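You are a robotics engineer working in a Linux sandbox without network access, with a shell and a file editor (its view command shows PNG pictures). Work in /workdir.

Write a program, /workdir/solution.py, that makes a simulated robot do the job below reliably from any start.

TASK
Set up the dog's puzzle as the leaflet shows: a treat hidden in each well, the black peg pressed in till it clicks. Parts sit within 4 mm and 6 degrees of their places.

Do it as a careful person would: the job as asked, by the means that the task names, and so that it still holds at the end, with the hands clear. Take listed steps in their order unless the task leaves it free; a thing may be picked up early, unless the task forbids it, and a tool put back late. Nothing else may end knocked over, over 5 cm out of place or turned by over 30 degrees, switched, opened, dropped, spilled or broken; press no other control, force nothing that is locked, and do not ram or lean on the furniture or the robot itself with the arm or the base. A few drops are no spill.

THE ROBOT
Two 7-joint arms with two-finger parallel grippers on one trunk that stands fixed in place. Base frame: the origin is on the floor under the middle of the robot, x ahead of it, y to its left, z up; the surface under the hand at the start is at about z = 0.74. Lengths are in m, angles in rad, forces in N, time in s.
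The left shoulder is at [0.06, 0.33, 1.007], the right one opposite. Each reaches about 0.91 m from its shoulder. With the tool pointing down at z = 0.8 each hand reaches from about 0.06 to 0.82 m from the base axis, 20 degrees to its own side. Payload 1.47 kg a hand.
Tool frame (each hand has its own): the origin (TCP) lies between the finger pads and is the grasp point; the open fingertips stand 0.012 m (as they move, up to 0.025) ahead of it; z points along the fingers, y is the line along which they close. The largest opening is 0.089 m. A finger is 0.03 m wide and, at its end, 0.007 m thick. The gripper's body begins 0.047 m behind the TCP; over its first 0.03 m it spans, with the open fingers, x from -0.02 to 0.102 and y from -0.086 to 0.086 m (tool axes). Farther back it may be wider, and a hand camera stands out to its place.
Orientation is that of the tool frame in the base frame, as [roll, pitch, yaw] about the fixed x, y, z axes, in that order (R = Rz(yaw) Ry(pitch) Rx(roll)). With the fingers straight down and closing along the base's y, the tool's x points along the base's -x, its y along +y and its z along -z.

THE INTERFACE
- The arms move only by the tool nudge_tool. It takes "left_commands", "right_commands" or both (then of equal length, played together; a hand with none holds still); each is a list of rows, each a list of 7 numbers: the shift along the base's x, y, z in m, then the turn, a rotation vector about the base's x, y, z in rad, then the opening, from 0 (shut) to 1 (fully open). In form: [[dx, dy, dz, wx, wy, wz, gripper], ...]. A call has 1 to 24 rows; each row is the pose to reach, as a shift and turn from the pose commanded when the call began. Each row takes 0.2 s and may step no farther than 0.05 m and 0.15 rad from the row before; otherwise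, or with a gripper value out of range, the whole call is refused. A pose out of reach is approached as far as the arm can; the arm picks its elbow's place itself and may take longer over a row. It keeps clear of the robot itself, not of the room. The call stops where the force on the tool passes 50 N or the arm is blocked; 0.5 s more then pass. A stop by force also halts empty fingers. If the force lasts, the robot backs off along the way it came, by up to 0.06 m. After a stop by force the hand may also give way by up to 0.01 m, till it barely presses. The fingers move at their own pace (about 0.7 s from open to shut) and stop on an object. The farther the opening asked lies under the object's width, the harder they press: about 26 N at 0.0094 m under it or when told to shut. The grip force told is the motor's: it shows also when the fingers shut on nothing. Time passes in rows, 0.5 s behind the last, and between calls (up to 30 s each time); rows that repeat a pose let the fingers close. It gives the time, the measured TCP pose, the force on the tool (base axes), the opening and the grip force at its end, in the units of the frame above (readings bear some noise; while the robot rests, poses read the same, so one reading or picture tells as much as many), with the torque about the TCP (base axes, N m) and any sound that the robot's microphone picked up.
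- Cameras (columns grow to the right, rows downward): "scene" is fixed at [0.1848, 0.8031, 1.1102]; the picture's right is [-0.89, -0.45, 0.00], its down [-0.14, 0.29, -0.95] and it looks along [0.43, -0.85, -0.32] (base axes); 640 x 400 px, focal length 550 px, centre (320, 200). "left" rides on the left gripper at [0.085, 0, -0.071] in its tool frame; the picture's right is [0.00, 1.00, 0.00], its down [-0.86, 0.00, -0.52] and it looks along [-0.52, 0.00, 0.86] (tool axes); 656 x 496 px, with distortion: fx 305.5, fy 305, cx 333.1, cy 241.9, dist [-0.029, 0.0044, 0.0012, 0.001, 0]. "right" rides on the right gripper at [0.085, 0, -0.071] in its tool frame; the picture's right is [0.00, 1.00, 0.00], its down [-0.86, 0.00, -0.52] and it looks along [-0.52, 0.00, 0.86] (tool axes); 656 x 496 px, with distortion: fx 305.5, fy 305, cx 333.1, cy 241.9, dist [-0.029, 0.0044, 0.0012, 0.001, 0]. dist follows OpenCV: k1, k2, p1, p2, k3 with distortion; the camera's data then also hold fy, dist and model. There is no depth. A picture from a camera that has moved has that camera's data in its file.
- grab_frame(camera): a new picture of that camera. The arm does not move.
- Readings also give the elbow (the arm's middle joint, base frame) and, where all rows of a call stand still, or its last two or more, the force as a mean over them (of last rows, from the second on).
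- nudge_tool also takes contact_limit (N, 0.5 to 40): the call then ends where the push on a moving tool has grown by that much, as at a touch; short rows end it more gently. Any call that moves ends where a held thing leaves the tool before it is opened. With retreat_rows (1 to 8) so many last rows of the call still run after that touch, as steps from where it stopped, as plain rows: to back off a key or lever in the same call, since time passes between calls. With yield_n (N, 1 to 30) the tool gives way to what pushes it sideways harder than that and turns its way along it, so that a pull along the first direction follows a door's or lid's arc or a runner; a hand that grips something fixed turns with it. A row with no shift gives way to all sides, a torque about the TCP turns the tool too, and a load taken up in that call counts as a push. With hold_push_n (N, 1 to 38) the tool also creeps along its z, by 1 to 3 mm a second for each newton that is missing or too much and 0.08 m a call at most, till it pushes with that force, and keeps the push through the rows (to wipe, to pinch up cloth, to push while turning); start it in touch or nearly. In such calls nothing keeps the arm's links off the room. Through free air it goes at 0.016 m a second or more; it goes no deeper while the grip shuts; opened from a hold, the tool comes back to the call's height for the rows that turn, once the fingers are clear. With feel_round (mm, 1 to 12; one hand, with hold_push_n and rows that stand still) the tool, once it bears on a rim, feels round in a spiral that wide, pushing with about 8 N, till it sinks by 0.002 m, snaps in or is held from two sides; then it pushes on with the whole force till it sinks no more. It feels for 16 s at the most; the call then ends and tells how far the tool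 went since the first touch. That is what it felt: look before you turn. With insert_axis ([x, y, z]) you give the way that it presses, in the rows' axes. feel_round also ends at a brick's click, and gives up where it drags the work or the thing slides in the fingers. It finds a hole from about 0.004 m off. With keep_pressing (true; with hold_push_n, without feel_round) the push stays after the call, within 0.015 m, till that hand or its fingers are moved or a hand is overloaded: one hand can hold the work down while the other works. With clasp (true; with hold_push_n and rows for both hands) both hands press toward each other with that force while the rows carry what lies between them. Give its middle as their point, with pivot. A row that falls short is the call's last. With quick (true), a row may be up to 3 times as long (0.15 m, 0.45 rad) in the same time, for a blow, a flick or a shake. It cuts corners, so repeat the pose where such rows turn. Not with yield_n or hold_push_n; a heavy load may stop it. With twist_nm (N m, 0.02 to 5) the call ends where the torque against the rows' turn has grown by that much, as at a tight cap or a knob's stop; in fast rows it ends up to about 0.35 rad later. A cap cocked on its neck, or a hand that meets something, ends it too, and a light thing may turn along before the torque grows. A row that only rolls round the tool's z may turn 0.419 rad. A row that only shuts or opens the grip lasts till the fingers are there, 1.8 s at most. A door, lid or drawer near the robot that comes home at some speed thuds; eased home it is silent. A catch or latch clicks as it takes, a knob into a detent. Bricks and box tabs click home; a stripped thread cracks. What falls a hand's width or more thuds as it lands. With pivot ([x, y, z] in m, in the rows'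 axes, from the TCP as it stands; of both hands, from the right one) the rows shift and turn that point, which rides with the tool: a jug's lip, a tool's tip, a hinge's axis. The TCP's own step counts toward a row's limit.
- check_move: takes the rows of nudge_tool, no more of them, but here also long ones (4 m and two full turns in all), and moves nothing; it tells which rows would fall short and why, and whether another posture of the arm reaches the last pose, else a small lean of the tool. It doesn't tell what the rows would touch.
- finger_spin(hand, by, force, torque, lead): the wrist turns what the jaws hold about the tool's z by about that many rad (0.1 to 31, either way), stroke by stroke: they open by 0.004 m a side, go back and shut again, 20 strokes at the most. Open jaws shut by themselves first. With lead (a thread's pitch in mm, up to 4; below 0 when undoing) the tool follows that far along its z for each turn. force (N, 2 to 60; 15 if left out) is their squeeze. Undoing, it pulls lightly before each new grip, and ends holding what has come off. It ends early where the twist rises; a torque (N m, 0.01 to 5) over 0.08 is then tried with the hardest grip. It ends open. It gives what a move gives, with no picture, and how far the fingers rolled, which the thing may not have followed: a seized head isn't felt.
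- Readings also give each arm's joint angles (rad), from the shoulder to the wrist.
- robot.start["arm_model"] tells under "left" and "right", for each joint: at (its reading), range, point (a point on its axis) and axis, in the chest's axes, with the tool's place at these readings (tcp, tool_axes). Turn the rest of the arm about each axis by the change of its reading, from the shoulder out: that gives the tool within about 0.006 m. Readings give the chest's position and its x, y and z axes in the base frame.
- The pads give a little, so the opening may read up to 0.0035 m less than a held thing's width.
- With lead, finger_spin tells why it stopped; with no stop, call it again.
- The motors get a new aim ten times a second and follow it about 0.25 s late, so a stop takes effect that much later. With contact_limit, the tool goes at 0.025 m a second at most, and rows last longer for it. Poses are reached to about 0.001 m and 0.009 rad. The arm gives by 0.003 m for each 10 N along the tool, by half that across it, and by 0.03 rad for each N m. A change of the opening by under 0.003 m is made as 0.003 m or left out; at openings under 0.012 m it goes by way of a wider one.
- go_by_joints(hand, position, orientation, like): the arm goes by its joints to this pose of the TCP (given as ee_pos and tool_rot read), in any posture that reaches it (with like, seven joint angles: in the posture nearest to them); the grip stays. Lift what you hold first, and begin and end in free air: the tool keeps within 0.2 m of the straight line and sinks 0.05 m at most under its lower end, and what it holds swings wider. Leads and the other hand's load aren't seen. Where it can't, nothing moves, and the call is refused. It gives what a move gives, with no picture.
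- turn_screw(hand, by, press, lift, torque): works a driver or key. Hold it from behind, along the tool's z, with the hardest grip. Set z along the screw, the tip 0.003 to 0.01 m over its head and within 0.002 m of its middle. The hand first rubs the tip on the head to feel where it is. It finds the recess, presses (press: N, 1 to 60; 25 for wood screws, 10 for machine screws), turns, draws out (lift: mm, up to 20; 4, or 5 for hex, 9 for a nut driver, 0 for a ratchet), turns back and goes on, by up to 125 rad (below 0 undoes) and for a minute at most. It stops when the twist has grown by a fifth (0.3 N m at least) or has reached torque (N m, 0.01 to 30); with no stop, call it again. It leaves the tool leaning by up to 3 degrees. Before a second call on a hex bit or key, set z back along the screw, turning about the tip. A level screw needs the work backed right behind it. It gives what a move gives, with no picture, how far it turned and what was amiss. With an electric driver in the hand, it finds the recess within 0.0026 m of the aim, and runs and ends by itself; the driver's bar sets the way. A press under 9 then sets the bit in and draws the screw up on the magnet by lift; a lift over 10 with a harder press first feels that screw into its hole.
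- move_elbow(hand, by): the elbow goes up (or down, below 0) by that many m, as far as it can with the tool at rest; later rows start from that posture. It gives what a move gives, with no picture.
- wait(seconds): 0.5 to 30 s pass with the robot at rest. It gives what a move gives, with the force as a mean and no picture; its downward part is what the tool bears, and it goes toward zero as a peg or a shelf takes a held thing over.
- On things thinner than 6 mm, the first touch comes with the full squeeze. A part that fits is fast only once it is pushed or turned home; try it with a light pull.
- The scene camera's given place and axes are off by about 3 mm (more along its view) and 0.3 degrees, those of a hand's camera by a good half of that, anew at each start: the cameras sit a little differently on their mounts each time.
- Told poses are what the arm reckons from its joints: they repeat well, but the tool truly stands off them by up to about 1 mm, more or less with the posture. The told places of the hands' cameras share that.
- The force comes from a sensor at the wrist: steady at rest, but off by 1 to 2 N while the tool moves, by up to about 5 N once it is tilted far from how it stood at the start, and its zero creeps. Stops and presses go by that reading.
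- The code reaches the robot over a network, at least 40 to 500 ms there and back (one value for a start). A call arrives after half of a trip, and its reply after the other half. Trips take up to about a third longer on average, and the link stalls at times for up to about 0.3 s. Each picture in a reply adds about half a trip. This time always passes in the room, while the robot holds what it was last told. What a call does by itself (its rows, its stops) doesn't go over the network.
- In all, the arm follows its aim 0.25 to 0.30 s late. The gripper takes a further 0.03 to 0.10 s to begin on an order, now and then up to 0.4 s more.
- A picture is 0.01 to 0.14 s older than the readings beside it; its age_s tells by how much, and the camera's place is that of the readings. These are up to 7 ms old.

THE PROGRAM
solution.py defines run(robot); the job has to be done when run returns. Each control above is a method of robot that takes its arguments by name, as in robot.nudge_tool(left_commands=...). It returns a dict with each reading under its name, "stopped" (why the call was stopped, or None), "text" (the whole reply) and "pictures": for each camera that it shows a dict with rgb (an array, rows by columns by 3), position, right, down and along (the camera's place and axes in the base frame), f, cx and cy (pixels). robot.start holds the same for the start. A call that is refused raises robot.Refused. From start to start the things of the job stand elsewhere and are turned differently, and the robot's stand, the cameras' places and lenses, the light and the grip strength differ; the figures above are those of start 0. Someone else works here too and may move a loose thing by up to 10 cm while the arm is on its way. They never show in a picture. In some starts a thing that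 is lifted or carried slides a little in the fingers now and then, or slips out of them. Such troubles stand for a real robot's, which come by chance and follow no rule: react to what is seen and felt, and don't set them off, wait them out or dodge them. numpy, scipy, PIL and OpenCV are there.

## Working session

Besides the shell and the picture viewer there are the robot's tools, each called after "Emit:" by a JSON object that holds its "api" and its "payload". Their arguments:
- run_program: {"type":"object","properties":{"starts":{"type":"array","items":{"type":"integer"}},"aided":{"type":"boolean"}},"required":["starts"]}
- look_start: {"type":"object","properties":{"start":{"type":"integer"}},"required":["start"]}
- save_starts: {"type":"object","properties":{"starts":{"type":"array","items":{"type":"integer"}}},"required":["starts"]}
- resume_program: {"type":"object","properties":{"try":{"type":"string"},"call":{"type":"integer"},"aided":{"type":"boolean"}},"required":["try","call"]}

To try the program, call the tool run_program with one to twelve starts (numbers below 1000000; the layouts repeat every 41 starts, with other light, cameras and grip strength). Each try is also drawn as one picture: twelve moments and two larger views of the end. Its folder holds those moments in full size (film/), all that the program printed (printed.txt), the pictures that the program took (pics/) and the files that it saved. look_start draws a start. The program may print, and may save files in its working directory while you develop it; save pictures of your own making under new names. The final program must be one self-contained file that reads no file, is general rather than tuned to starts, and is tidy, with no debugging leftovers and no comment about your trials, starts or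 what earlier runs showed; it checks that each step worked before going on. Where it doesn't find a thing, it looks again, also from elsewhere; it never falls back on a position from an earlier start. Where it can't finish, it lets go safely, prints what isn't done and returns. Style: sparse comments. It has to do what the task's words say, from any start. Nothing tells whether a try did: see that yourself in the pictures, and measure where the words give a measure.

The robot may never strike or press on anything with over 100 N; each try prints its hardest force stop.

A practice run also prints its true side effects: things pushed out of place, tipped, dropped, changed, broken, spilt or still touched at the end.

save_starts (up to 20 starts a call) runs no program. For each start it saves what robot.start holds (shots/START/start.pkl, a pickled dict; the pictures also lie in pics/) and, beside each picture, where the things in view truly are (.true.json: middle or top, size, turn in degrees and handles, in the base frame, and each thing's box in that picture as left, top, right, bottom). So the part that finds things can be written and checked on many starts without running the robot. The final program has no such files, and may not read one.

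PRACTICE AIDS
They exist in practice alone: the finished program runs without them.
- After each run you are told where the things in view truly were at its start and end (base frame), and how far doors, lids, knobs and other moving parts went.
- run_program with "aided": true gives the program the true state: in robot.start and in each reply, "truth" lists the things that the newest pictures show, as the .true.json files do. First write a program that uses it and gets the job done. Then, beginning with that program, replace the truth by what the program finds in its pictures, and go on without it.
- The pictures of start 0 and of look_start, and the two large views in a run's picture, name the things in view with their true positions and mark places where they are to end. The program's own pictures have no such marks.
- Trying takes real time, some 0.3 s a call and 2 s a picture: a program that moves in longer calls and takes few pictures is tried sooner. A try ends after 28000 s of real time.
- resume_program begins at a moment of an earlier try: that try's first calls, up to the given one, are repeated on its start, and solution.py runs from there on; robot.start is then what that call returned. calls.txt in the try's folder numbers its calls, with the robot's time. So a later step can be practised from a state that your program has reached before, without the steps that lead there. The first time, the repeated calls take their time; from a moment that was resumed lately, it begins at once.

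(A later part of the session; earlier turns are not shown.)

```bash
cd /workdir; sed -n 1430,1823p solution.py
```

```text
            self.note(view)
            if self.unaccounted() and len(views) == len(spots):
                self.note_stray(views)
            if not self.unaccounted():
                return
        for colour in self.empty_wells(self.board.centre, 0.2):
            self.check_well(colour)
        for treat in let_go:
            if self.unaccounted():      # put right into a well and seen nowhere else
                self.filled.update(self.empty_wells(treat.centre, 0.012))


# ---------------------------------------------------------------- taking and setting down

# How far over its place, in mm, a thing is just clear of the board.
CLEAR = {"treat": 9, "slider": 13, "lid": 11, "peg": 13}


def holds(arm, thing):
    return arm.opening > max(arm.width + 0.0018, ((thing.grip or GRIPS[thing.kind])[1] - 7) * MM)


class Handler(Seeker):
    def take(self, arm, thing, path, grasp):
        """Closes the fingers on the thing."""
        _, width, opening, _ = grip_of(thing)
        self.park(arm.other)
        arm.width = opening
        arm.move(path, 0.04)
        view = self.look(arm)
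        if thing in self.riding:
            self.check_board(view)
        if not self.sight(thing, view):
            raise Trouble("the %s is not where it was" % thing.name)
        self.note(view, thing)
        poses = grasps(thing, self.heights(thing), grasp[3])
        poses[:, 3] = grasp[3] + wrap(poses[:, 3] - grasp[3])
        change = norm((poses - grasp) / (0.02, 0.02, 0.02, 0.5, 0.12, 0.1))
        if not len(poses) or change.min() > 1:
            raise Trouble("the %s has shifted" % thing.name)
        grasp = poses[change.argmin()]
        arm.move([raised(grasp, 0.045), raised(grasp, 0.022)], 0.015)
        arm.follow([grasp], 0.004, contact_limit=4)
        thing.missing = True
        if norm(arm.pose[:3] - grasp[:3]) > (0.004 if thing.kind == "treat" else 0.003):    # on the dish's rim
            raise Trouble("the fingers did not get down to the %s" % thing.name)
        arm.grip(GENTLE if thing.kind == "treat" else 0)
        if not holds(arm, thing) or arm.opening > width + (0.008 if thing.kind == "treat" else 0.0025):
            raise Trouble("the fingers did not close on the %s" % thing.name)
        held = inverse(arm.tool) @ thing.T
        if thing.kind == "treat":
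            held = held @ frame(w=UP * wrap(np.arctan2(-held[1, 0], held[1, 1]), PI / 2))
        arm.load, arm.held, thing.missing = thing, frame((0, -grip_point(thing, held)[1], 0)) @ held, False
        self.riding.pop(thing, None)

    def carry(self, arm, path, step=0.03, **options):
        """Moves with a load; tells whether the tool got to the end."""
        arrived = arm.follow(path, step, **options)
        thing = arm.load
        thing.T = arm.tool @ arm.held
        if not arrived:
            arm.grip(arm.width)
        if not holds(arm, thing):
            arm.load, thing.missing = None, True
            raise Trouble("the %s slipped out of the fingers" % thing.name)
        return arrived

    def release(self, arm):
        thing, arm.load = arm.load, None
        self.record(thing, arm.tool @ arm.held)
        arm.grip(arm.opening + 0.007)
        arm.rise(0.06)

    def hover(self, arm, places):
        """Carries the load over the handiest of the places and measures both; returns the place and the tool's goal."""
        thing = arm.load
        for _ in range(2):
            _, _, place, path = self.delivery(arm, thing, places, [(0, arm.pose, arm.q, arm.held)], self.heights(thing))
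            if place is None:
                raise Trouble("there is no way to bring the %s" % thing.name)
            if not self.carry(arm, [*path[:CROSSING.stop], raised(path[-1], (CLEAR[thing.kind] + 22) * MM)]):
                raise Trouble("the %s hand was held up" % arm.side)
            view = self.look(arm)
            self.sight_load(arm, view)
            if not place.board or self.track_board(view):
                return place, place.tools(thing, arm.held, path[-1][3])
            self.carry(arm, [raised(arm.pose, 0.16)])
            if not self.seek_board(self.look(arm)):
                break
        raise Trouble("the board is not where it was")

    def set_down(self, arm, places):
        thing = arm.load
        place, goal = self.hover(arm, places)
        clear = CLEAR[thing.kind] * MM if place.board else 0.008
        for attempt in range(1 if thing.kind == "peg" else 3):      # a miss may have turned the peg in the fingers
            self.carry(arm, [raised(goal, arm.pose[2] - goal[2]), raised(goal, clear)], 0.01)
            self.carry(arm, [raised(goal, 0 if place.board else -0.001)], 0.002, contact_limit=4)
            tight = thing.kind in ("peg", "lid") or (thing.kind == "slider" and attempt)
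            if place.board and tight and arm.pose[2] - goal[2] > 0.003:
                arm.push(8, 3, feel_round=4)
                self.carry(arm, [raised(arm.pose, max(goal[2] - arm.pose[2], 0))], 0.003)
            if arm.pose[2] - goal[2] < (0.003 if place.board else 0.007):
                return self.release(arm)
            self.carry(arm, [raised(arm.pose, goal[2] + clear + 0.02 - arm.pose[2])], 0.005)
            view = self.look(arm)
            self.sight_load(arm, view)
            if place.board:
                self.check_board(view)
            goal = place.tools(thing, arm.held, goal[3])
        raise Trouble("the %s would not go down" % thing.name)

    def bring(self, thing, place):
        """Brings a thing to a place, by way of the table where one grasp won't do; returns the arm."""
        for _ in range(3):
            if thing.T is None or thing.missing:
                self.locate(thing)
            places, thing.grip = [place], None
            cost, arm, path, grasp = self.plan(thing, places)
            if cost > 6:
                stages = self.stages(thing, place)
                for thing.grip in (None, BY_SHAFT, BY_ENDS) if thing.kind == "peg" and arm is None else (None,):
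                    staged = self.plan(thing, [stage for stage in stages if stage.cost < cost - 1])
                    if staged[0] < cost:
                        places, (cost, arm, path, grasp) = stages, staged
                        break
            if arm is None:
                if thing is self.peg and thing in self.riding and abs(self.offset(thing, PEG_DROP)[1]) < 0.025:
                    self.draw_out(thing)
                elif self.setbacks:
                    self.shove(thing)
                break
            self.take(arm, thing, path, grasp)
            if not self.carry(arm, [raised(arm.pose, 0.03)], 0.005, contact_limit=8):
                self.release(arm)
                break
            if thing.kind == "peg":
                self.sight_load(arm, self.look(arm))
            self.set_down(arm, places)
            if places[0] is place:
                return arm
            thing.missing = lean(thing.T) > 0.1 and thing.kind != "peg"
        thing.missing = True
        raise Trouble("there is no way to bring the %s" % thing.name)

    def poise(self, arm, aims):
        """Brings the ends of the shut fingers to the best of the aims, each (point, yaw, cost)."""
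        rows = np.array([(*point, yaw, tilt, 0, cost) for point, yaw, cost in aims for tilt in TILTS[:5]])
        ends, tilts = rows[:, :6], rows[:, 4]
        tip = np.c_[-0.013 * (tilts > 0), 0 * tilts, 0 * tilts + fingertip(0)]
        ends[:, :3] -= (tool_axes(ends) @ tip[..., None])[..., 0]
        self.park(arm.other)
        arm.width = 0
        self.go(arm, ends, 6 * tilts + rows[:, 6])

    def touch(self, arm, top):
        self.poise(arm, [(top + 0.018 * UP, yaw, 0) for yaw in np.arange(12) * PI / 6])
        arm.follow([raised(arm.pose, -0.031)], 0.003, contact_limit=3)

    def shove(self, thing):
        """Pushes a thing that is hemmed in to where there is room for the fingers."""
        arm, others, aims = self.handiest(thing.centre), self.heights(thing), []
        body, moved = apply(thing.T, thing.points), copy.copy(thing)
        for yaw in np.arange(16) * PI / 8:
            way = frame(w=UP * yaw)[:3, 0]
            behind = thing.centre + way * (((body - thing.centre) @ way).min() - 0.02)
            behind[2] = body[:, 2].min() + 0.008
            moved.T = frame(0.05 * way) @ thing.T
            swept = body + np.linspace(0.005, 0.05, 6)[:, None, None] * way
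            cost = (50 * np.mean(swept[..., 2] < others.under(swept) - 0.003) + 10 * norm(moved.centre - arm.shoulder)
                    + 5 * (others.under(behind, True) > behind[2]) + 3 * (not len(grasps(moved, others))))
            aims += [(behind + 0.02 * UP, yaw + side, cost) for side in (-PI / 2, PI / 2)]
        self.poise(arm, aims)
        thing.missing = True
        arm.move([raised(arm.pose, -0.02)], 0.004, contact_limit=4)
        way = np.r_[arm.tool[:2, 1] * np.sign(arm.tool[:3, 1] @ (thing.centre - arm.pose[:3])), 0, 0, 0, 0]
        arm.follow([arm.pose + 0.065 * way], 0.004, contact_limit=5)
        arm.follow([arm.pose - 0.02 * way], 0.005, contact_limit=5)
        arm.rise(0.08)

    def draw_out(self, peg):
        """Draws a peg that lies between the channel's lips to the bay, where there is room for the fingers."""
        arm, way = self.handiest(peg.centre), self.board.T[:3, 0]
        self.touch(arm, apply(peg.T, 0.018 * UP) + 0.0065 * UP)     # on its shaft; by its head it would tip up
        way = way * (way @ (self.point(BAY, FLOOR) - peg.centre))
        arm.follow([arm.pose + np.r_[way, 0, 0, 0]], 0.004, hold_push_n=2, insert_axis=[0, 0, -1])
        arm.aim = arm.tool
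        arm.rise(0.06)
        self.record(peg, frame(way) @ peg.T)
        self.check_slider(arm, self.sliders["purple"])

    def back_off(self):
        """Sets down what is held and lifts the hands clear."""
        for arm in self.arms:
            thing = arm.load
            if thing:
                leans = (PEG_LEAN, 1.1, 0.8, 0.5) if thing.kind == "peg" else (0,)
                try:
                    self.set_down(arm, [Place(frame(at) @ leaning(k * PI / 4, by), cost=-3 * (by - leans[0]))
                                        for at in self.free_spots(thing, arm) for by in leans
                                        for k in range(8 if by else 1)])
                except Trouble:
                    if arm.load:
                        arm.follow([raised(arm.pose, TABLE_Z - arm.pose[2])], 0.003, contact_limit=4)
                        self.release(arm)
                thing.missing = True
            if arm.pose[2] < TABLE_Z + 0.11:
                if arm.width < arm.opening - 0.003:
                    arm.grip(arm.opening + 0.008)
                arm.rise(TABLE_Z + 0.12 - arm.pose[2])


# ---------------------------------------------------------------- the leaflet's steps

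class Job(Handler):
    def __init__(self, robot):
        super().__init__(robot)
        self.locked, self.covered = False, set()

    def fill(self, wells):
        """Drops a treat into one of the wells, the farthest first so that none is carried over a full one."""
        self.count_treats()
        empty = [colour for colour in wells if colour not in self.filled]
        if not empty:
            return
        if not self.treats:
            raise Trouble("there is no treat left")
        treat = min(self.treats, key=lambda treat: (treat not in self.riding, norm(treat.centre - self.board.centre)))
        if treat not in self.riding and all(norm(treat.centre - p) > 0.006 for p in self.dish):
            treat.missing = not self.examine(treat, treat.centre)
            if treat.missing:
                raise Trouble("a treat is not where it was")
        colour = max(empty, key=lambda colour: norm(self.point(WELLS[colour], FLOOR) - treat.centre))
        self.bring(treat, Place(TREAT_DROPS[colour], self.board, PI / 2))
        treat.missing = True
        if not self.check_well(colour):
            raise Trouble("no treat shows in the %s well" % colour)
        self.treats.remove(treat)
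        self.riding.pop(treat)

    def entered(self, slider):
        return not slider.missing and slider in self.riding and in_channel(self.riding[slider])

    def slide(self, slider):
        home = SLIDER_HOMES[slider.colour]
        for _ in range(5):
            if slider.T is None or slider.missing:
                self.locate(slider)
            if not self.entered(slider):
                self.bring(slider, Place(on_board(BAY, FLOOR), self.board, PI))
            elif abs(self.offset(slider, home)[0]) > 0.002:
                self.shift(slider, home)
            else:
                return
        raise Trouble("the %s is not in its place" % slider.name)

    def shift(self, slider, home):
        """Moves a slider along the channel by its knob."""
        heights, way = self.heights(slider), -self.offset(slider, home)[0] * self.board.T[:3, 0]
        for arm in sorted(self.arms, key=lambda arm: arm is not self.handiest(slider.centre)):
            poses, cost, paths, _ = self.approaches(arm, slider, heights, way)
            if np.isfinite(cost).any():
                break
        else:
            raise Trouble("there is no way to shift the %s" % slider.name)
        self.take(arm, slider, paths[cost.argmin()], poses[cost.argmin()])
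        slider.T = arm.tool @ arm.held
        way = np.r_[self.board.T[:2, :2] @ -self.offset(slider, home)[:2], 0.0005, 0, 0, 0]
        for part in line(arm.pose, arm.pose + way, 3)[0]:
            if not self.carry(arm, [part], 0.005, contact_limit=6):
                break
        self.release(arm)
        self.check_slider(arm, slider)

    def peg_in_hole(self):
        """Looks straight down for the peg's round head over the hole."""
        point = self.point(PEG_HOLE, PEG_LOOSE + PEG_LENGTH)
        view = self.view_of(self.handiest(point), point, 0.15)
        self.check_board(view)
        loose = self.board.T @ on_board(PEG_HOLE, PEG_LOOSE)
        score, T = best_fit(self.peg, [loose], [self.isolate(self.peg, view, loose)], LEVEL, (10, 6, 4, 3))
        if score < 0.55 or norm(T[:2, 3] - loose[:2, 3]) > 0.004:
            return False
        self.record(self.peg, loose)
        return True

    def lock(self):
        near = self.peg.T is not None and norm(self.peg.centre[:2] - self.point(PEG_HOLE, 0)[:2]) < 0.04
        if not (near and self.peg_in_hole()):
            self.peg.missing |= near
            self.bring(self.peg, Place(PEG_DROP, self.board))
            if not self.peg_in_hole():
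                raise Trouble("the peg is not in its hole")
        self.press(self.handiest(self.peg.centre))

    def press(self, arm):
        """Presses the peg home with the shut fingers."""
        top = self.point(PEG_HOLE, PEG_LOOSE + PEG_LENGTH)
        self.touch(arm, top)

        def standing():
            """How far the peg, felt by the fingers, stands above its home."""
            return apply(arm.tool, hand_points(0)[0])[:, 2].min() - top[2] + (PEG_LOOSE - PEG_HOME) * MM

        if standing() > (FLOOR - PEG_HOME - 3) * MM:
            self.peg.T = None
            raise Trouble("the peg stands beside its hole")
        heard = False
        for force in (14, 26, 34, 38):
            if standing() > 0.003:
                heard |= arm.push(force, 8, yield_n=2)
        if standing() > 0.003:
            arm.follow([raised(arm.pose, -0.014)], 0.001, yield_n=2)
        left = standing()
        arm.rise(0.06)
        if not (abs(left) < 0.0025 or (heard and abs(left) < 0.004)):
            raise Trouble("the peg did not click in")
        self.record(self.peg, self.board.T @ on_board(PEG_HOLE, PEG_HOME))
        self.locked = True

    def cover(self, lid):
        view = self.look(self.bring(lid, Place(LID_HOMES[lid.colour], self.board)))
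        self.check_board(view)
        self.record(lid, self.board.T @ LID_HOMES[lid.colour])
        if not self.lid_shows(view, lid):
            lid.missing = True
            raise Trouble("the %s does not sit in its ring" % lid.name)
        self.covered.add(lid)

    def inspect(self):
        """Looks the lids over once more; the peg keeps the sliders where they are."""
        for lid in self.lids.values():
            view = self.view_of(self.handiest(lid.centre), lid.centre, 0.2)
            self.check_board(view)
            if not self.lid_shows(view, lid):
                lid.missing = True
                self.covered.discard(lid)

    def insist(self, action):
        for self.setbacks in range(8):
            try:
                if self.board.missing:
                    self.find_board()
                return action()
            except (Trouble, self.robot.Refused) as trouble:
                print("Trying again:", trouble)
                self.back_off()
        raise Trouble("too many setbacks")

    def undone(self):
        """The steps still to do, in the leaflet's order."""
        steps = []
        if not self.filled >= set(CHANNEL_WELLS):
            steps.append(("treats in the channel", self.fill, CHANNEL_WELLS))
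        for slider in self.sliders.values():
            if not self.entered(slider) or abs(self.offset(slider, SLIDER_HOMES[slider.colour])[0]) > 0.003:
                steps.append((slider.name, self.slide, slider))
        if not self.locked:
            steps.append(("peg", self.lock))
        if not self.filled >= set(ROUND_WELLS):
            steps.append(("treats in the ringed wells", self.fill, ROUND_WELLS))
        for lid in self.lids.values():
            if lid not in self.covered:
                steps.append((lid.name, self.cover, lid))
        return steps

    def next_step(self):
        for _, action, *args in self.undone()[:1]:
            action(*args)

    def work(self):
        self.insist(self.survey)
        for _ in range(24):
            if not self.undone():
                self.insist(self.inspect)
            if not self.undone():
                return
            self.insist(self.next_step)


def run(robot):
    job = Job(robot)
    try:
        job.work()
    except Exception as trouble:
        print("Stopped:", trouble)
    for arm in job.arms:
        try:
            job.back_off()
            job.park(arm)
        except (Trouble, robot.Refused) as trouble:
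            print("The %s hand stays where it is:" % arm.side, trouble)
    left = [step[0] for step in job.undone()]
    print("Not done: " + ", ".join(left) if left else "The puzzle is set up.")
```

Emit:
{"api": "run_program", "payload": {"starts": [30,31,32,33,34,35,36,37,38,39,40], "aided": false}}

```text
start 30: the program ran to its end; ended at 487 s after 256 calls; force stops 0; side effects: none; picture: runs/033_start30/film.png
truly, at the start (base frame, m): puzzle board middle [0.525, -0.069, 0.763], turned 179.0 degrees; dog treat middle [0.595, 0.173, 0.752], turned -90.0 degrees; dog treat middle [0.606, 0.129, 0.752], turned -83.0 degrees; dog treat middle [0.618, 0.086, 0.752], turned -76.0 degrees; dog treat middle [0.639, 0.185, 0.752], turned -69.0 degrees; dog treat middle [0.651, 0.141, 0.752], turned -62.0 degrees; dog treat middle [0.663, 0.098, 0.752], turned -55.0 degrees; blue lid middle [0.475, 0.127, 0.759], turned -57.0 degrees; red lid middle [0.474, 0.251, 0.759], turned -34.0 degrees; yellow lid middle [0.724, 0.294, 0.759], turned -143.0 degrees; orange slider middle [0.605, -0.428, 0.757], turned -11.0 degrees; purple slider middle [0.62, -0.225, 0.757], turned 124.0 degrees; green slider middle [0.496, -0.248, 0.757], turned 127.0 degrees; locking peg middle [0.744, -0.081, 0.75], turned -120.0 degrees; treat dish middle [0.629, 0.135, 0.746], turned -75.0 degrees
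truly, at the end (base frame, m): puzzle board middle [0.525, -0.069, 0.763], turned 179.0 degrees; blue lid middle [0.431, -0.017, 0.784], turned -72.0 degrees; red lid middle [0.62, -0.019, 0.784], turned -44.0 degrees; yellow lid middle [0.526, -0.018, 0.784], turned -173.0 degrees; orange slider middle [0.584, -0.114, 0.789], turned -1.0 degrees; purple slider middle [0.534, -0.113, 0.789], turned 179.0 degrees; green slider middle [0.635, -0.116, 0.789], turned 179.0 degrees; locking peg middle [0.497, -0.114, 0.773], turned -125.0 degrees; peg block middle [0.707, -0.373, 0.749], turned -90.0 degrees
The puzzle is set up.

start 31: the program ran to its end; ended at 534 s after 283 calls; force stops 0; side effects: none; picture: runs/033_start31/film.png
truly, at the start (base frame, m): puzzle board middle [0.576, -0.109, 0.763], turned -92.0 degrees; dog treat middle [0.624, 0.227, 0.752], turned -100.0 degrees; dog treat middle [0.628, 0.182, 0.752], turned -93.0 degrees; dog treat middle [0.632, 0.137, 0.752], turned -86.0 degrees; dog treat middle [0.67, 0.231, 0.752], turned -79.0 degrees; dog treat middle [0.674, 0.186, 0.752], turned -72.0 degrees; dog treat middle [0.678, 0.141, 0.752], turned -65.0 degrees; blue lid middle [0.691, 0.344, 0.759], turned -90.0 degrees; red lid middle [0.752, -0.058, 0.759], turned 172.0 degrees; yellow lid middle [0.384, 0.035, 0.759], turned -18.0 degrees; orange slider middle [0.417, -0.264, 0.757], turned 166.0 degrees; purple slider middle [0.738, -0.519, 0.757], turned 69.0 degrees; green slider middle [0.463, -0.531, 0.757], turned 8.0 degrees; locking peg middle [0.752, -0.245, 0.75], turned 125.0 degrees; cup lid middle [0.597, 0.757, 0.747], turned -90.0 degrees
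truly, at the end (base frame, m): puzzle board middle [0.576, -0.109, 0.763], turned -92.0 degrees; dog treat middle [0.526, -0.009, 0.755], turned -95.0 degrees; blue lid middle [0.522, -0.202, 0.784], turned -150.0 degrees; red lid middle [0.529, -0.013, 0.784], turned 177.0 degrees; yellow lid middle [0.526, -0.107, 0.784], turned -18.0 degrees; orange slider middle [0.623, -0.051, 0.789], turned 88.0 degrees; purple slider middle [0.62, -0.102, 0.789], turned 88.0 degrees; green slider middle [0.624, -0.001, 0.789], turned 88.0 degrees; locking peg middle [0.619, -0.139, 0.773], turned -102.0 degrees; peg block middle [0.707, -0.373, 0.749], turned -90.0 degrees
The puzzle is set up.

start 32: the program ran to its end; ended at 527 s after 272 calls; force stops 0; side effects: none; picture: runs/033_start32/film.png
truly, at the start (base frame, m): puzzle board middle [0.453, -0.078, 0.763], turned -179.0 degrees; dog treat middle [0.624, 0.167, 0.752], turned -115.0 degrees; dog treat middle [0.616, 0.123, 0.752], turned -108.0 degrees; dog treat middle [0.609, 0.079, 0.752], turned -101.0 degrees; dog treat middle [0.669, 0.16, 0.752], turned -94.0 degrees; dog treat middle [0.662, 0.115, 0.752], turned -87.0 degrees; dog treat middle [0.654, 0.071, 0.752], turned -80.0 degrees; blue lid middle [0.519, 0.203, 0.759], turned 108.0 degrees; red lid middle [0.694, 0.335, 0.759], turned -126.0 degrees; yellow lid middle [0.554, 0.29, 0.759], turned -92.0 degrees; orange slider middle [0.455, -0.222, 0.757], turned 101.0 degrees; purple slider middle [0.642, -0.402, 0.757], turned 170.0 degrees; green slider middle [0.561, -0.46, 0.757], turned -158.0 degrees; locking peg middle [0.507, -0.318, 0.75], turned -67.0 degrees; treat dish middle [0.639, 0.119, 0.746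], turned -100.0 degrees; peg block middle [0.707, -0.323, 0.749], turned -90.0 degrees
truly, at the end (base frame, m): puzzle board middle [0.453, -0.078, 0.763], turned -179.0 degrees; blue lid middle [0.356, -0.029, 0.784], turned 76.0 degrees; red lid middle [0.548, -0.027, 0.784], turned -170.0 degrees; yellow lid middle [0.452, -0.028, 0.784], turned -137.0 degrees; orange slider middle [0.514, -0.124, 0.789], turned -179.0 degrees; purple slider middle [0.462, -0.124, 0.789], turned -179.0 degrees; green slider middle [0.564, -0.123, 0.789], turned -179.0 degrees; locking peg middle [0.426, -0.124, 0.773], turned -96.0 degrees; peg block middle [0.707, -0.323, 0.749], turned -90.0 degrees
The puzzle is set up.

start 33: the program ran to its end; ended at 577 s after 271 calls; force stops 0; side effects: none; picture: runs/033_start33/film.png
truly, at the start (base frame, m): puzzle board middle [0.585, -0.111, 0.763], turned 1.0 degrees; dog treat middle [0.699, 0.301, 0.752], turned -87.0 degrees; dog treat middle [0.713, 0.258, 0.752], turned -80.0 degrees; dog treat middle [0.727, 0.215, 0.752], turned -73.0 degrees; dog treat middle [0.742, 0.315, 0.752], turned -66.0 degrees; dog treat middle [0.756, 0.272, 0.752], turned -59.0 degrees; dog treat middle [0.77, 0.23, 0.752], turned -52.0 degrees; blue lid middle [0.621, 0.065, 0.759], turned 26.0 degrees; red lid middle [0.494, 0.152, 0.759], turned 177.0 degrees; yellow lid middle [0.724, 0.085, 0.759], turned 22.0 degrees; orange slider middle [0.433, -0.259, 0.757], turned -79.0 degrees; purple slider middle [0.627, -0.458, 0.757], turned -18.0 degrees; green slider middle [0.563, -0.255, 0.757], turned 87.0 degrees; locking peg middle [0.602, -0.371, 0.75], turned -55.0 degrees; peg block middle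 [0.707, -0.323, 0.749], turned -90.0 degrees
truly, at the end (base frame, m): puzzle board middle [0.585, -0.111, 0.763], turned 1.0 degrees; blue lid middle [0.681, -0.16, 0.784], turned -44.0 degrees; red lid middle [0.491, -0.163, 0.784], turned 148.0 degrees; yellow lid middle [0.586, -0.161, 0.784], turned -8.0 degrees; orange slider middle [0.523, -0.067, 0.789], turned 1.0 degrees; purple slider middle [0.573, -0.066, 0.789], turned 2.0 degrees; green slider middle [0.473, -0.068, 0.789], turned 1.0 degrees; locking peg middle [0.611, -0.066, 0.773], turned 115.0 degrees; peg block middle [0.707, -0.323, 0.749], turned -90.0 degrees
The puzzle is set up.

start 34: the program ran to its end; ended at 646 s after 313 calls; force stops 0; side effects: none; picture: runs/033_start34/film.png
truly, at the start (base frame, m): puzzle board middle [0.462, -0.087, 0.763], turned -92.0 degrees; dog treat middle [0.604, 0.238, 0.752], turned -121.0 degrees; dog treat middle [0.592, 0.195, 0.752], turned -114.0 degrees; dog treat middle [0.579, 0.152, 0.752], turned -107.0 degrees; dog treat middle [0.648, 0.226, 0.752], turned -100.0 degrees; dog treat middle [0.636, 0.183, 0.752], turned -93.0 degrees; dog treat middle [0.624, 0.139, 0.752], turned -86.0 degrees; blue lid middle [0.701, 0.044, 0.759], turned -15.0 degrees; red lid middle [0.444, 0.279, 0.759], turned 46.0 degrees; yellow lid middle [0.678, 0.4, 0.759], turned -28.0 degrees; orange slider middle [0.668, -0.042, 0.757], turned 45.0 degrees; purple slider middle [0.61, -0.247, 0.757], turned 13.0 degrees; green slider middle [0.479, -0.369, 0.757], turned 126.0 degrees; locking peg middle [0.797, -0.099, 0.75], turned 173.0 degrees; peg block middle [0.707, -0.323, 0.749], turned -90.0 degrees; treat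 dish middle [0.614, 0.189, 0.746], turned -106.0 degrees
truly, at the end (base frame, m): puzzle board middle [0.461, -0.086, 0.763], turned -93.0 degrees; blue lid middle [0.405, -0.178, 0.784], turned -33.0 degrees; red lid middle [0.415, 0.012, 0.784], turned 15.0 degrees; yellow lid middle [0.411, -0.083, 0.784], turned -67.0 degrees; orange slider middle [0.509, -0.028, 0.789], turned 87.0 degrees; purple slider middle [0.506, -0.079, 0.789], turned 87.0 degrees; green slider middle [0.512, 0.022, 0.789], turned 87.0 degrees; locking peg middle [0.504, -0.116, 0.773], turned -60.0 degrees; peg block middle [0.707, -0.323, 0.749], turned -90.0 degrees
Trying again: the green slider is not where it was
Trying again: the fingers did not close on the yellow lid
The puzzle is set up.

start 35: the program ran to its end; ended at 1002 s after 392 calls; force stops 0; side effects: none; picture: runs/033_start35/film.png
truly, at the start (base frame, m): puzzle board middle [0.483, -0.038, 0.763], turned 167.0 degrees; dog treat middle [0.61, 0.278, 0.752], turned -101.0 degrees; dog treat middle [0.613, 0.233, 0.752], turned -94.0 degrees; dog treat middle [0.616, 0.188, 0.752], turned -87.0 degrees; dog treat middle [0.656, 0.281, 0.752], turned -80.0 degrees; dog treat middle [0.659, 0.236, 0.752], turned -73.0 degrees; dog treat middle [0.662, 0.191, 0.752], turned -66.0 degrees; blue lid middle [0.468, 0.146, 0.759], turned -138.0 degrees; red lid middle [0.76, 0.015, 0.759], turned -10.0 degrees; yellow lid middle [0.759, 0.31, 0.759], turned 4.0 degrees; orange slider middle [0.807, -0.315, 0.757], turned -20.0 degrees; purple slider middle [0.608, -0.506, 0.757], turned -144.0 degrees; green slider middle [0.569, -0.412, 0.757], turned 101.0 degrees; locking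 peg middle [0.738, -0.251, 0.75], turned -76.0 degrees; peg block middle [0.707, -0.323, 0.749], turned -90.0 degrees
truly, at the end (base frame, m): puzzle board middle [0.483, -0.038, 0.763], turned 167.0 degrees; blue lid middle [0.402, 0.033, 0.784], turned -153.0 degrees; red lid middle [0.587, -0.01, 0.784], turned -10.0 degrees; yellow lid middle [0.494, 0.01, 0.784], turned -32.0 degrees; orange slider middle [0.532, -0.095, 0.789], turned -13.0 degrees; purple slider middle [0.482, -0.083, 0.789], turned -13.0 degrees; green slider middle [0.581, -0.106, 0.789], turned 167.0 degrees; locking peg middle [0.446, -0.075, 0.773], turned 128.0 degrees; treat dish middle [0.636, 0.234, 0.746], turned -86.0 degrees
Trying again: the purple slider is not where it was
Trying again: the treat is not where it was
Trying again: there is no way to bring the yellow lid
Trying again: there is no way to bring the yellow lid
Trying again: the yellow lid has shifted
The puzzle is set up.

start 36: the program ran to its end; ended at 584 s after 292 calls; force stops 0; side effects: none; picture: runs/033_start36/film.png
truly, at the start (base frame, m): puzzle board middle [0.582, -0.063, 0.763], turned -32.0 degrees; dog treat middle [0.616, 0.239, 0.752], turned -94.0 degrees; dog treat middle [0.625, 0.195, 0.752], turned -87.0 degrees; dog treat middle [0.634, 0.15, 0.752], turned -80.0 degrees; dog treat middle [0.662, 0.248, 0.752], turned -73.0 degrees; dog treat middle [0.67, 0.204, 0.752], turned -66.0 degrees; dog treat middle [0.679, 0.159, 0.752], turned -59.0 degrees; blue lid middle [0.463, 0.148, 0.759], turned -64.0 degrees; red lid middle [0.476, 0.267, 0.759], turned -20.0 degrees; yellow lid middle [0.578, 0.387, 0.759], turned -77.0 degrees; orange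 slider middle [0.459, -0.289, 0.757], turned 156.0 degrees; purple slider middle [0.763, -0.409, 0.757], turned -77.0 degrees; green slider middle [0.625, -0.351, 0.757], turned 177.0 degrees; locking peg middle [0.79, -0.278, 0.75], turned 78.0 degrees; treat dish middle [0.648, 0.199, 0.746], turned -79.0 degrees
truly, at the end (base frame, m): puzzle board middle [0.581, -0.064, 0.763], turned -33.0 degrees; blue lid middle [0.634, -0.157, 0.784], turned -122.0 degrees; red lid middle [0.474, -0.055, 0.784], turned -43.0 degrees; yellow lid middle [0.555, -0.106, 0.784], turned -117.0 degrees; orange slider middle [0.556, 0.006, 0.789], turned 148.0 degrees; purple slider middle [0.6, -0.022, 0.789], turned -33.0 degrees; green slider middle [0.514, 0.033, 0.789], turned 147.0 degrees; locking peg middle [0.629, -0.041, 0.773], turned -37.0 degrees
The puzzle is set up.

start 37: the program ran to its end; ended at 741 s after 326 calls; force stops 0; side effects: none; picture: runs/033_start37/film.png
truly, at the start (base frame, m): puzzle board middle [0.508, -0.134, 0.763], turned 97.0 degrees; dog treat middle [0.681, 0.193, 0.752], turned -94.0 degrees; dog treat middle [0.69, 0.149, 0.752], turned -87.0 degrees; dog treat middle [0.699, 0.105, 0.752], turned -80.0 degrees; dog treat middle [0.727, 0.202, 0.752], turned -73.0 degrees; dog treat middle [0.735, 0.158, 0.752], turned -66.0 degrees; dog treat middle [0.744, 0.114, 0.752], turned -59.0 degrees; blue lid middle [0.831, 0.162, 0.759], turned -115.0 degrees; red lid middle [0.681, -0.156, 0.759], turned -113.0 degrees; yellow lid middle [0.491, 0.103, 0.759], turned 135.0 degrees; orange slider middle [0.614, -0.48, 0.757], turned 28.0 degrees; purple slider middle [0.616, -0.372, 0.757],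 turned 112.0 degrees; green slider middle [0.4, -0.463, 0.757], turned 17.0 degrees; locking peg middle [0.756, -0.492, 0.75], turned 142.0 degrees; cup lid middle [0.597, 0.707, 0.747], turned -90.0 degrees
truly, at the end (base frame, m): puzzle board middle [0.508, -0.134, 0.763], turned 96.0 degrees; dog treat middle [0.57, -0.221, 0.755], turned -76.0 degrees; blue lid middle [0.547, -0.034, 0.784], turned -91.0 degrees; red lid middle [0.567, -0.223, 0.784], turned -117.0 degrees; yellow lid middle [0.558, -0.128, 0.784], turned 120.0 degrees; orange slider middle [0.469, -0.198, 0.789], turned 97.0 degrees; purple slider middle [0.464, -0.148, 0.789], turned 97.0 degrees; green slider middle [0.475, -0.248, 0.789], turned 96.0 degrees; locking peg middle [0.459, -0.112, 0.773], turned 119.0 degrees; peg block middle [0.707, -0.423, 0.749], turned -90.0 degrees
Trying again: the green slider slipped out of the fingers
Trying again: the purple slider slipped out of the fingers
The puzzle is set up.

start 38: the program ran to its end; ended at 550 s after 279 calls; force stops 0; side effects: none; picture: runs/033_start38/film.png
truly, at the start (base frame, m): puzzle board middle [0.499, -0.085, 0.763], turned 32.0 degrees; dog treat middle [0.661, 0.209, 0.752], turned -76.0 degrees; dog treat middle [0.683, 0.169, 0.752], turned -69.0 degrees; dog treat middle [0.705, 0.13, 0.752], turned -62.0 degrees; dog treat middle [0.701, 0.231, 0.752], turned -55.0 degrees; dog treat middle [0.723, 0.192, 0.752], turned -48.0 degrees; dog treat middle [0.746, 0.153, 0.752], turned -41.0 degrees; blue lid middle [0.523, 0.203, 0.759], turned -123.0 degrees; red lid middle [0.57, 0.398, 0.759], turned 41.0 degrees; yellow lid middle [0.667, 0.372, 0.759], turned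 150.0 degrees; orange slider middle [0.578, -0.471, 0.757], turned 13.0 degrees; purple slider middle [0.767, -0.175, 0.757], turned 168.0 degrees; green slider middle [0.801, -0.409, 0.757], turned 7.0 degrees; locking peg middle [0.607, -0.388, 0.75], turned 143.0 degrees; treat dish middle [0.703, 0.181, 0.746], turned -61.0 degrees
truly, at the end (base frame, m): puzzle board middle [0.499, -0.085, 0.763], turned 32.0 degrees; blue lid middle [0.606, -0.077, 0.784], turned -148.0 degrees; red lid middle [0.445, -0.178, 0.784], turned -28.0 degrees; yellow lid middle [0.526, -0.127, 0.784], turned 110.0 degrees; orange slider middle [0.425, -0.079, 0.789], turned 32.0 degrees; purple slider middle [0.468, -0.052, 0.789], turned -148.0 degrees; green slider middle [0.382, -0.106, 0.789], turned 32.0 degrees; locking peg middle [0.498, -0.033, 0.773], turned -40.0 degrees; peg block middle [0.707, -0.373, 0.749], turned -90.0 degrees
The puzzle is set up.

start 39: the program ran to its end; ended at 548 s after 267 calls; force stops 0; side effects: none; picture: runs/033_start39/film.png
truly, at the start (base frame, m): puzzle board middle [0.556, -0.045, 0.763], turned 125.0 degrees; dog treat middle [0.64, 0.283, 0.752], turned -108.0 degrees; dog treat middle [0.638, 0.238, 0.752], turned -101.0 degrees; dog treat middle [0.636, 0.193, 0.752], turned -94.0 degrees; dog treat middle [0.686, 0.28, 0.752], turned -87.0 degrees; dog treat middle [0.684, 0.235, 0.752], turned -80.0 degrees; dog treat middle [0.681, 0.19, 0.752], turned -73.0 degrees; blue lid middle [0.781, -0.032, 0.759], turned 162.0 degrees; red lid middle [0.827, 0.3, 0.759], turned 1.0 degrees; yellow lid middle [0.442, 0.3, 0.759], turned -78.0 degrees; orange slider middle [0.668, -0.542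, 0.757], turned 81.0 degrees; purple slider middle [0.527, -0.291, 0.757], turned 145.0 degrees; green slider middle [0.653, -0.421, 0.757], turned -124.0 degrees; locking peg middle [0.616, -0.353, 0.75], turned -109.0 degrees; peg block middle [0.707, -0.323, 0.749], turned -90.0 degrees; treat dish middle [0.661, 0.237, 0.746], turned -93.0 degrees
truly, at the end (base frame, m): puzzle board middle [0.556, -0.045, 0.763], turned 125.0 degrees; blue lid middle [0.543, 0.062, 0.784], turned -145.0 degrees; red lid middle [0.651, -0.094, 0.784], turned -29.0 degrees; yellow lid middle [0.597, -0.017, 0.784], turned -118.0 degrees; orange slider middle [0.553, -0.119, 0.789], turned 125.0 degrees; purple slider middle [0.524, -0.077, 0.789], turned 125.0 degrees; green slider middle [0.582, -0.161, 0.789], turned -56.0 degrees; locking peg middle [0.504, -0.048, 0.773], turned 15.0 degrees; peg block middle [0.707, -0.323, 0.749], turned -90.0 degrees
Trying again: the treat is not where it was
The puzzle is set up.

start 40: the program ran to its end; ended at 534 s after 279 calls; force stops 0; side effects: none; picture: runs/033_start40/film.png
truly, at the start (base frame, m): puzzle board middle [0.6, -0.061, 0.763], turned -95.0 degrees; dog treat middle [0.741, 0.263, 0.752], turned -125.0 degrees; dog treat middle [0.726, 0.221, 0.752], turned -118.0 degrees; dog treat middle [0.711, 0.179, 0.752], turned -111.0 degrees; dog treat middle [0.784, 0.248, 0.752], turned -104.0 degrees; dog treat middle [0.769, 0.205, 0.752], turned -97.0 degrees; dog treat middle [0.754, 0.163, 0.752], turned -90.0 degrees; blue lid middle [0.473, 0.15, 0.759], turned -81.0 degrees; red lid middle [0.578, 0.157, 0.759], turned 33.0 degrees; yellow lid middle [0.589, 0.379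, 0.759], turned 83.0 degrees; orange slider middle [0.65, -0.44, 0.757], turned -136.0 degrees; purple slider middle [0.762, -0.147, 0.757], turned -43.0 degrees; green slider middle [0.605, -0.323, 0.757], turned 50.0 degrees; locking peg middle [0.466, -0.314, 0.75], turned -88.0 degrees; peg block middle [0.707, -0.323, 0.749], turned -90.0 degrees
truly, at the end (base frame, m): puzzle board middle [0.598, -0.061, 0.763], turned -95.0 degrees; blue lid middle [0.54, -0.151, 0.784], turned -100.0 degrees; red lid middle [0.556, 0.038, 0.784], turned 37.0 degrees; yellow lid middle [0.548, -0.056, 0.784], turned 32.0 degrees; orange slider middle [0.649, -0.005, 0.789], turned -95.0 degrees; purple slider middle [0.645, -0.057, 0.789], turned -95.0 degrees; green slider middle [0.654, 0.045, 0.789], turned 85.0 degrees; locking peg middle [0.64, -0.093, 0.773], turned -91.0 degrees
The puzzle is set up.
```

```bash
cd /workdir; ls runs/033_start30 runs/033_start30/film; ls runs/033_start30/pics | wc -l; head -c 1500 runs/033_start30/calls.txt; echo; cat runs/033_start35/printed.txt; cat tools/endcheck.py
```

```text
runs/033_start30:
calls.txt
film
film.png
pics
printed.txt
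solution.py

runs/033_start30/film:
00_0s.png
01_23s.png
02_49s.png
03_74s.png
04_100s.png
05_127s.png
06_169s.png
07_210s.png
08_264s.png
09_327s.png
10_407s.png
11_487s.png
118
1 5.4 s nudge_tool
2 7.0 s go_by_joints
3 10.8 s nudge_tool
4 12.8 s go_by_joints
5 16.1 s nudge_tool
6 17.6 s go_by_joints
7 17.7 s grab_frame
8 22.6 s nudge_tool
9 22.7 s grab_frame
10 26.8 s nudge_tool
11 26.9 s grab_frame
12 29.0 s nudge_tool
13 29.1 s grab_frame
14 33.0 s nudge_tool
15 34.4 s go_by_joints
16 34.5 s grab_frame
17 38.4 s nudge_tool
18 42.4 s nudge_tool
19 42.6 s grab_frame
20 46.4 s nudge_tool
21 46.6 s grab_frame
22 48.7 s nudge_tool
23 48.9 s grab_frame
24 52.7 s nudge_tool
25 52.9 s grab_frame
26 57.3 s nudge_tool
27 57.4 s grab_frame
28 63.2 s nudge_tool
29 63.3 s grab_frame
30 65.0 s nudge_tool
31 67.1 s nudge_tool
32 68.4 s nudge_tool
33 70.7 s nudge_tool
34 73.7 s nudge_tool
35 73.8 s grab_frame
36 75.6 s nudge_tool
37 77.5 s nudge_tool
38 78.8 s nudge_tool
39 80.8 s nudge_tool
40 83.6 s nudge_tool
41 83.8 s grab_frame
42 87.1 s nudge_tool
43 87.2 s grab_frame
44 88.9 s nudge_tool
45 91.0 s nudge_tool
46 93.0 s nudge_tool
47 95.3 s nudge_tool
48 99.6 s nudge_tool
49 99.7 s grab_frame
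50 101.4 s nudge_tool
51 103.3 s nudge_tool
52 104.5 s nudge_tool
53 106.6 s nudge_tool
54 109.1 s nudge_tool
55 109.3 s grab_frame
56 113.2 s nudge_tool
57 113.3 s grab_frame
58 115.1 s nudge_tool
59 117.2 s nudge_tool
60 118.4 s nudge_tool
61 120.7 s nudge_tool
62 123.7 s nudge_tool
63 123.8 s grab_frame
64 125.5 s nudge_tool
65 127.3 s nudge_tool
66 128.6 s nudge_tool
67 130.7 s nudge_tool
68 133.5 s nudge_tool
69 135.1 s go_by_joints
70 135.2 s grab_frame
71 141.9 s
Trying again: the purple slider is not where it was
Trying again: the treat is not where it was
Trying again: there is no way to bring the yellow lid
Trying again: there is no way to bring the yellow lid
Trying again: the yellow lid has shifted
The puzzle is set up.
"""feel_round use, peak forces and well scores per run"""
import sys,glob,re,numpy as np
for d in sorted(glob.glob('/workdir/runs/'+sys.argv[1])):
    L=open(d+'/log.txt').read()
    w=re.findall(r'holds_treat (\w+) (\w+) <([\d.]+)>',L)
    print(d[-12:],'feel',L.count("'feel_round'"),'wells',[(x[0][0],x[2]) for x in w],'heard',re.findall(r"'heard': '?\[?'?([\w ]+)",L))
```

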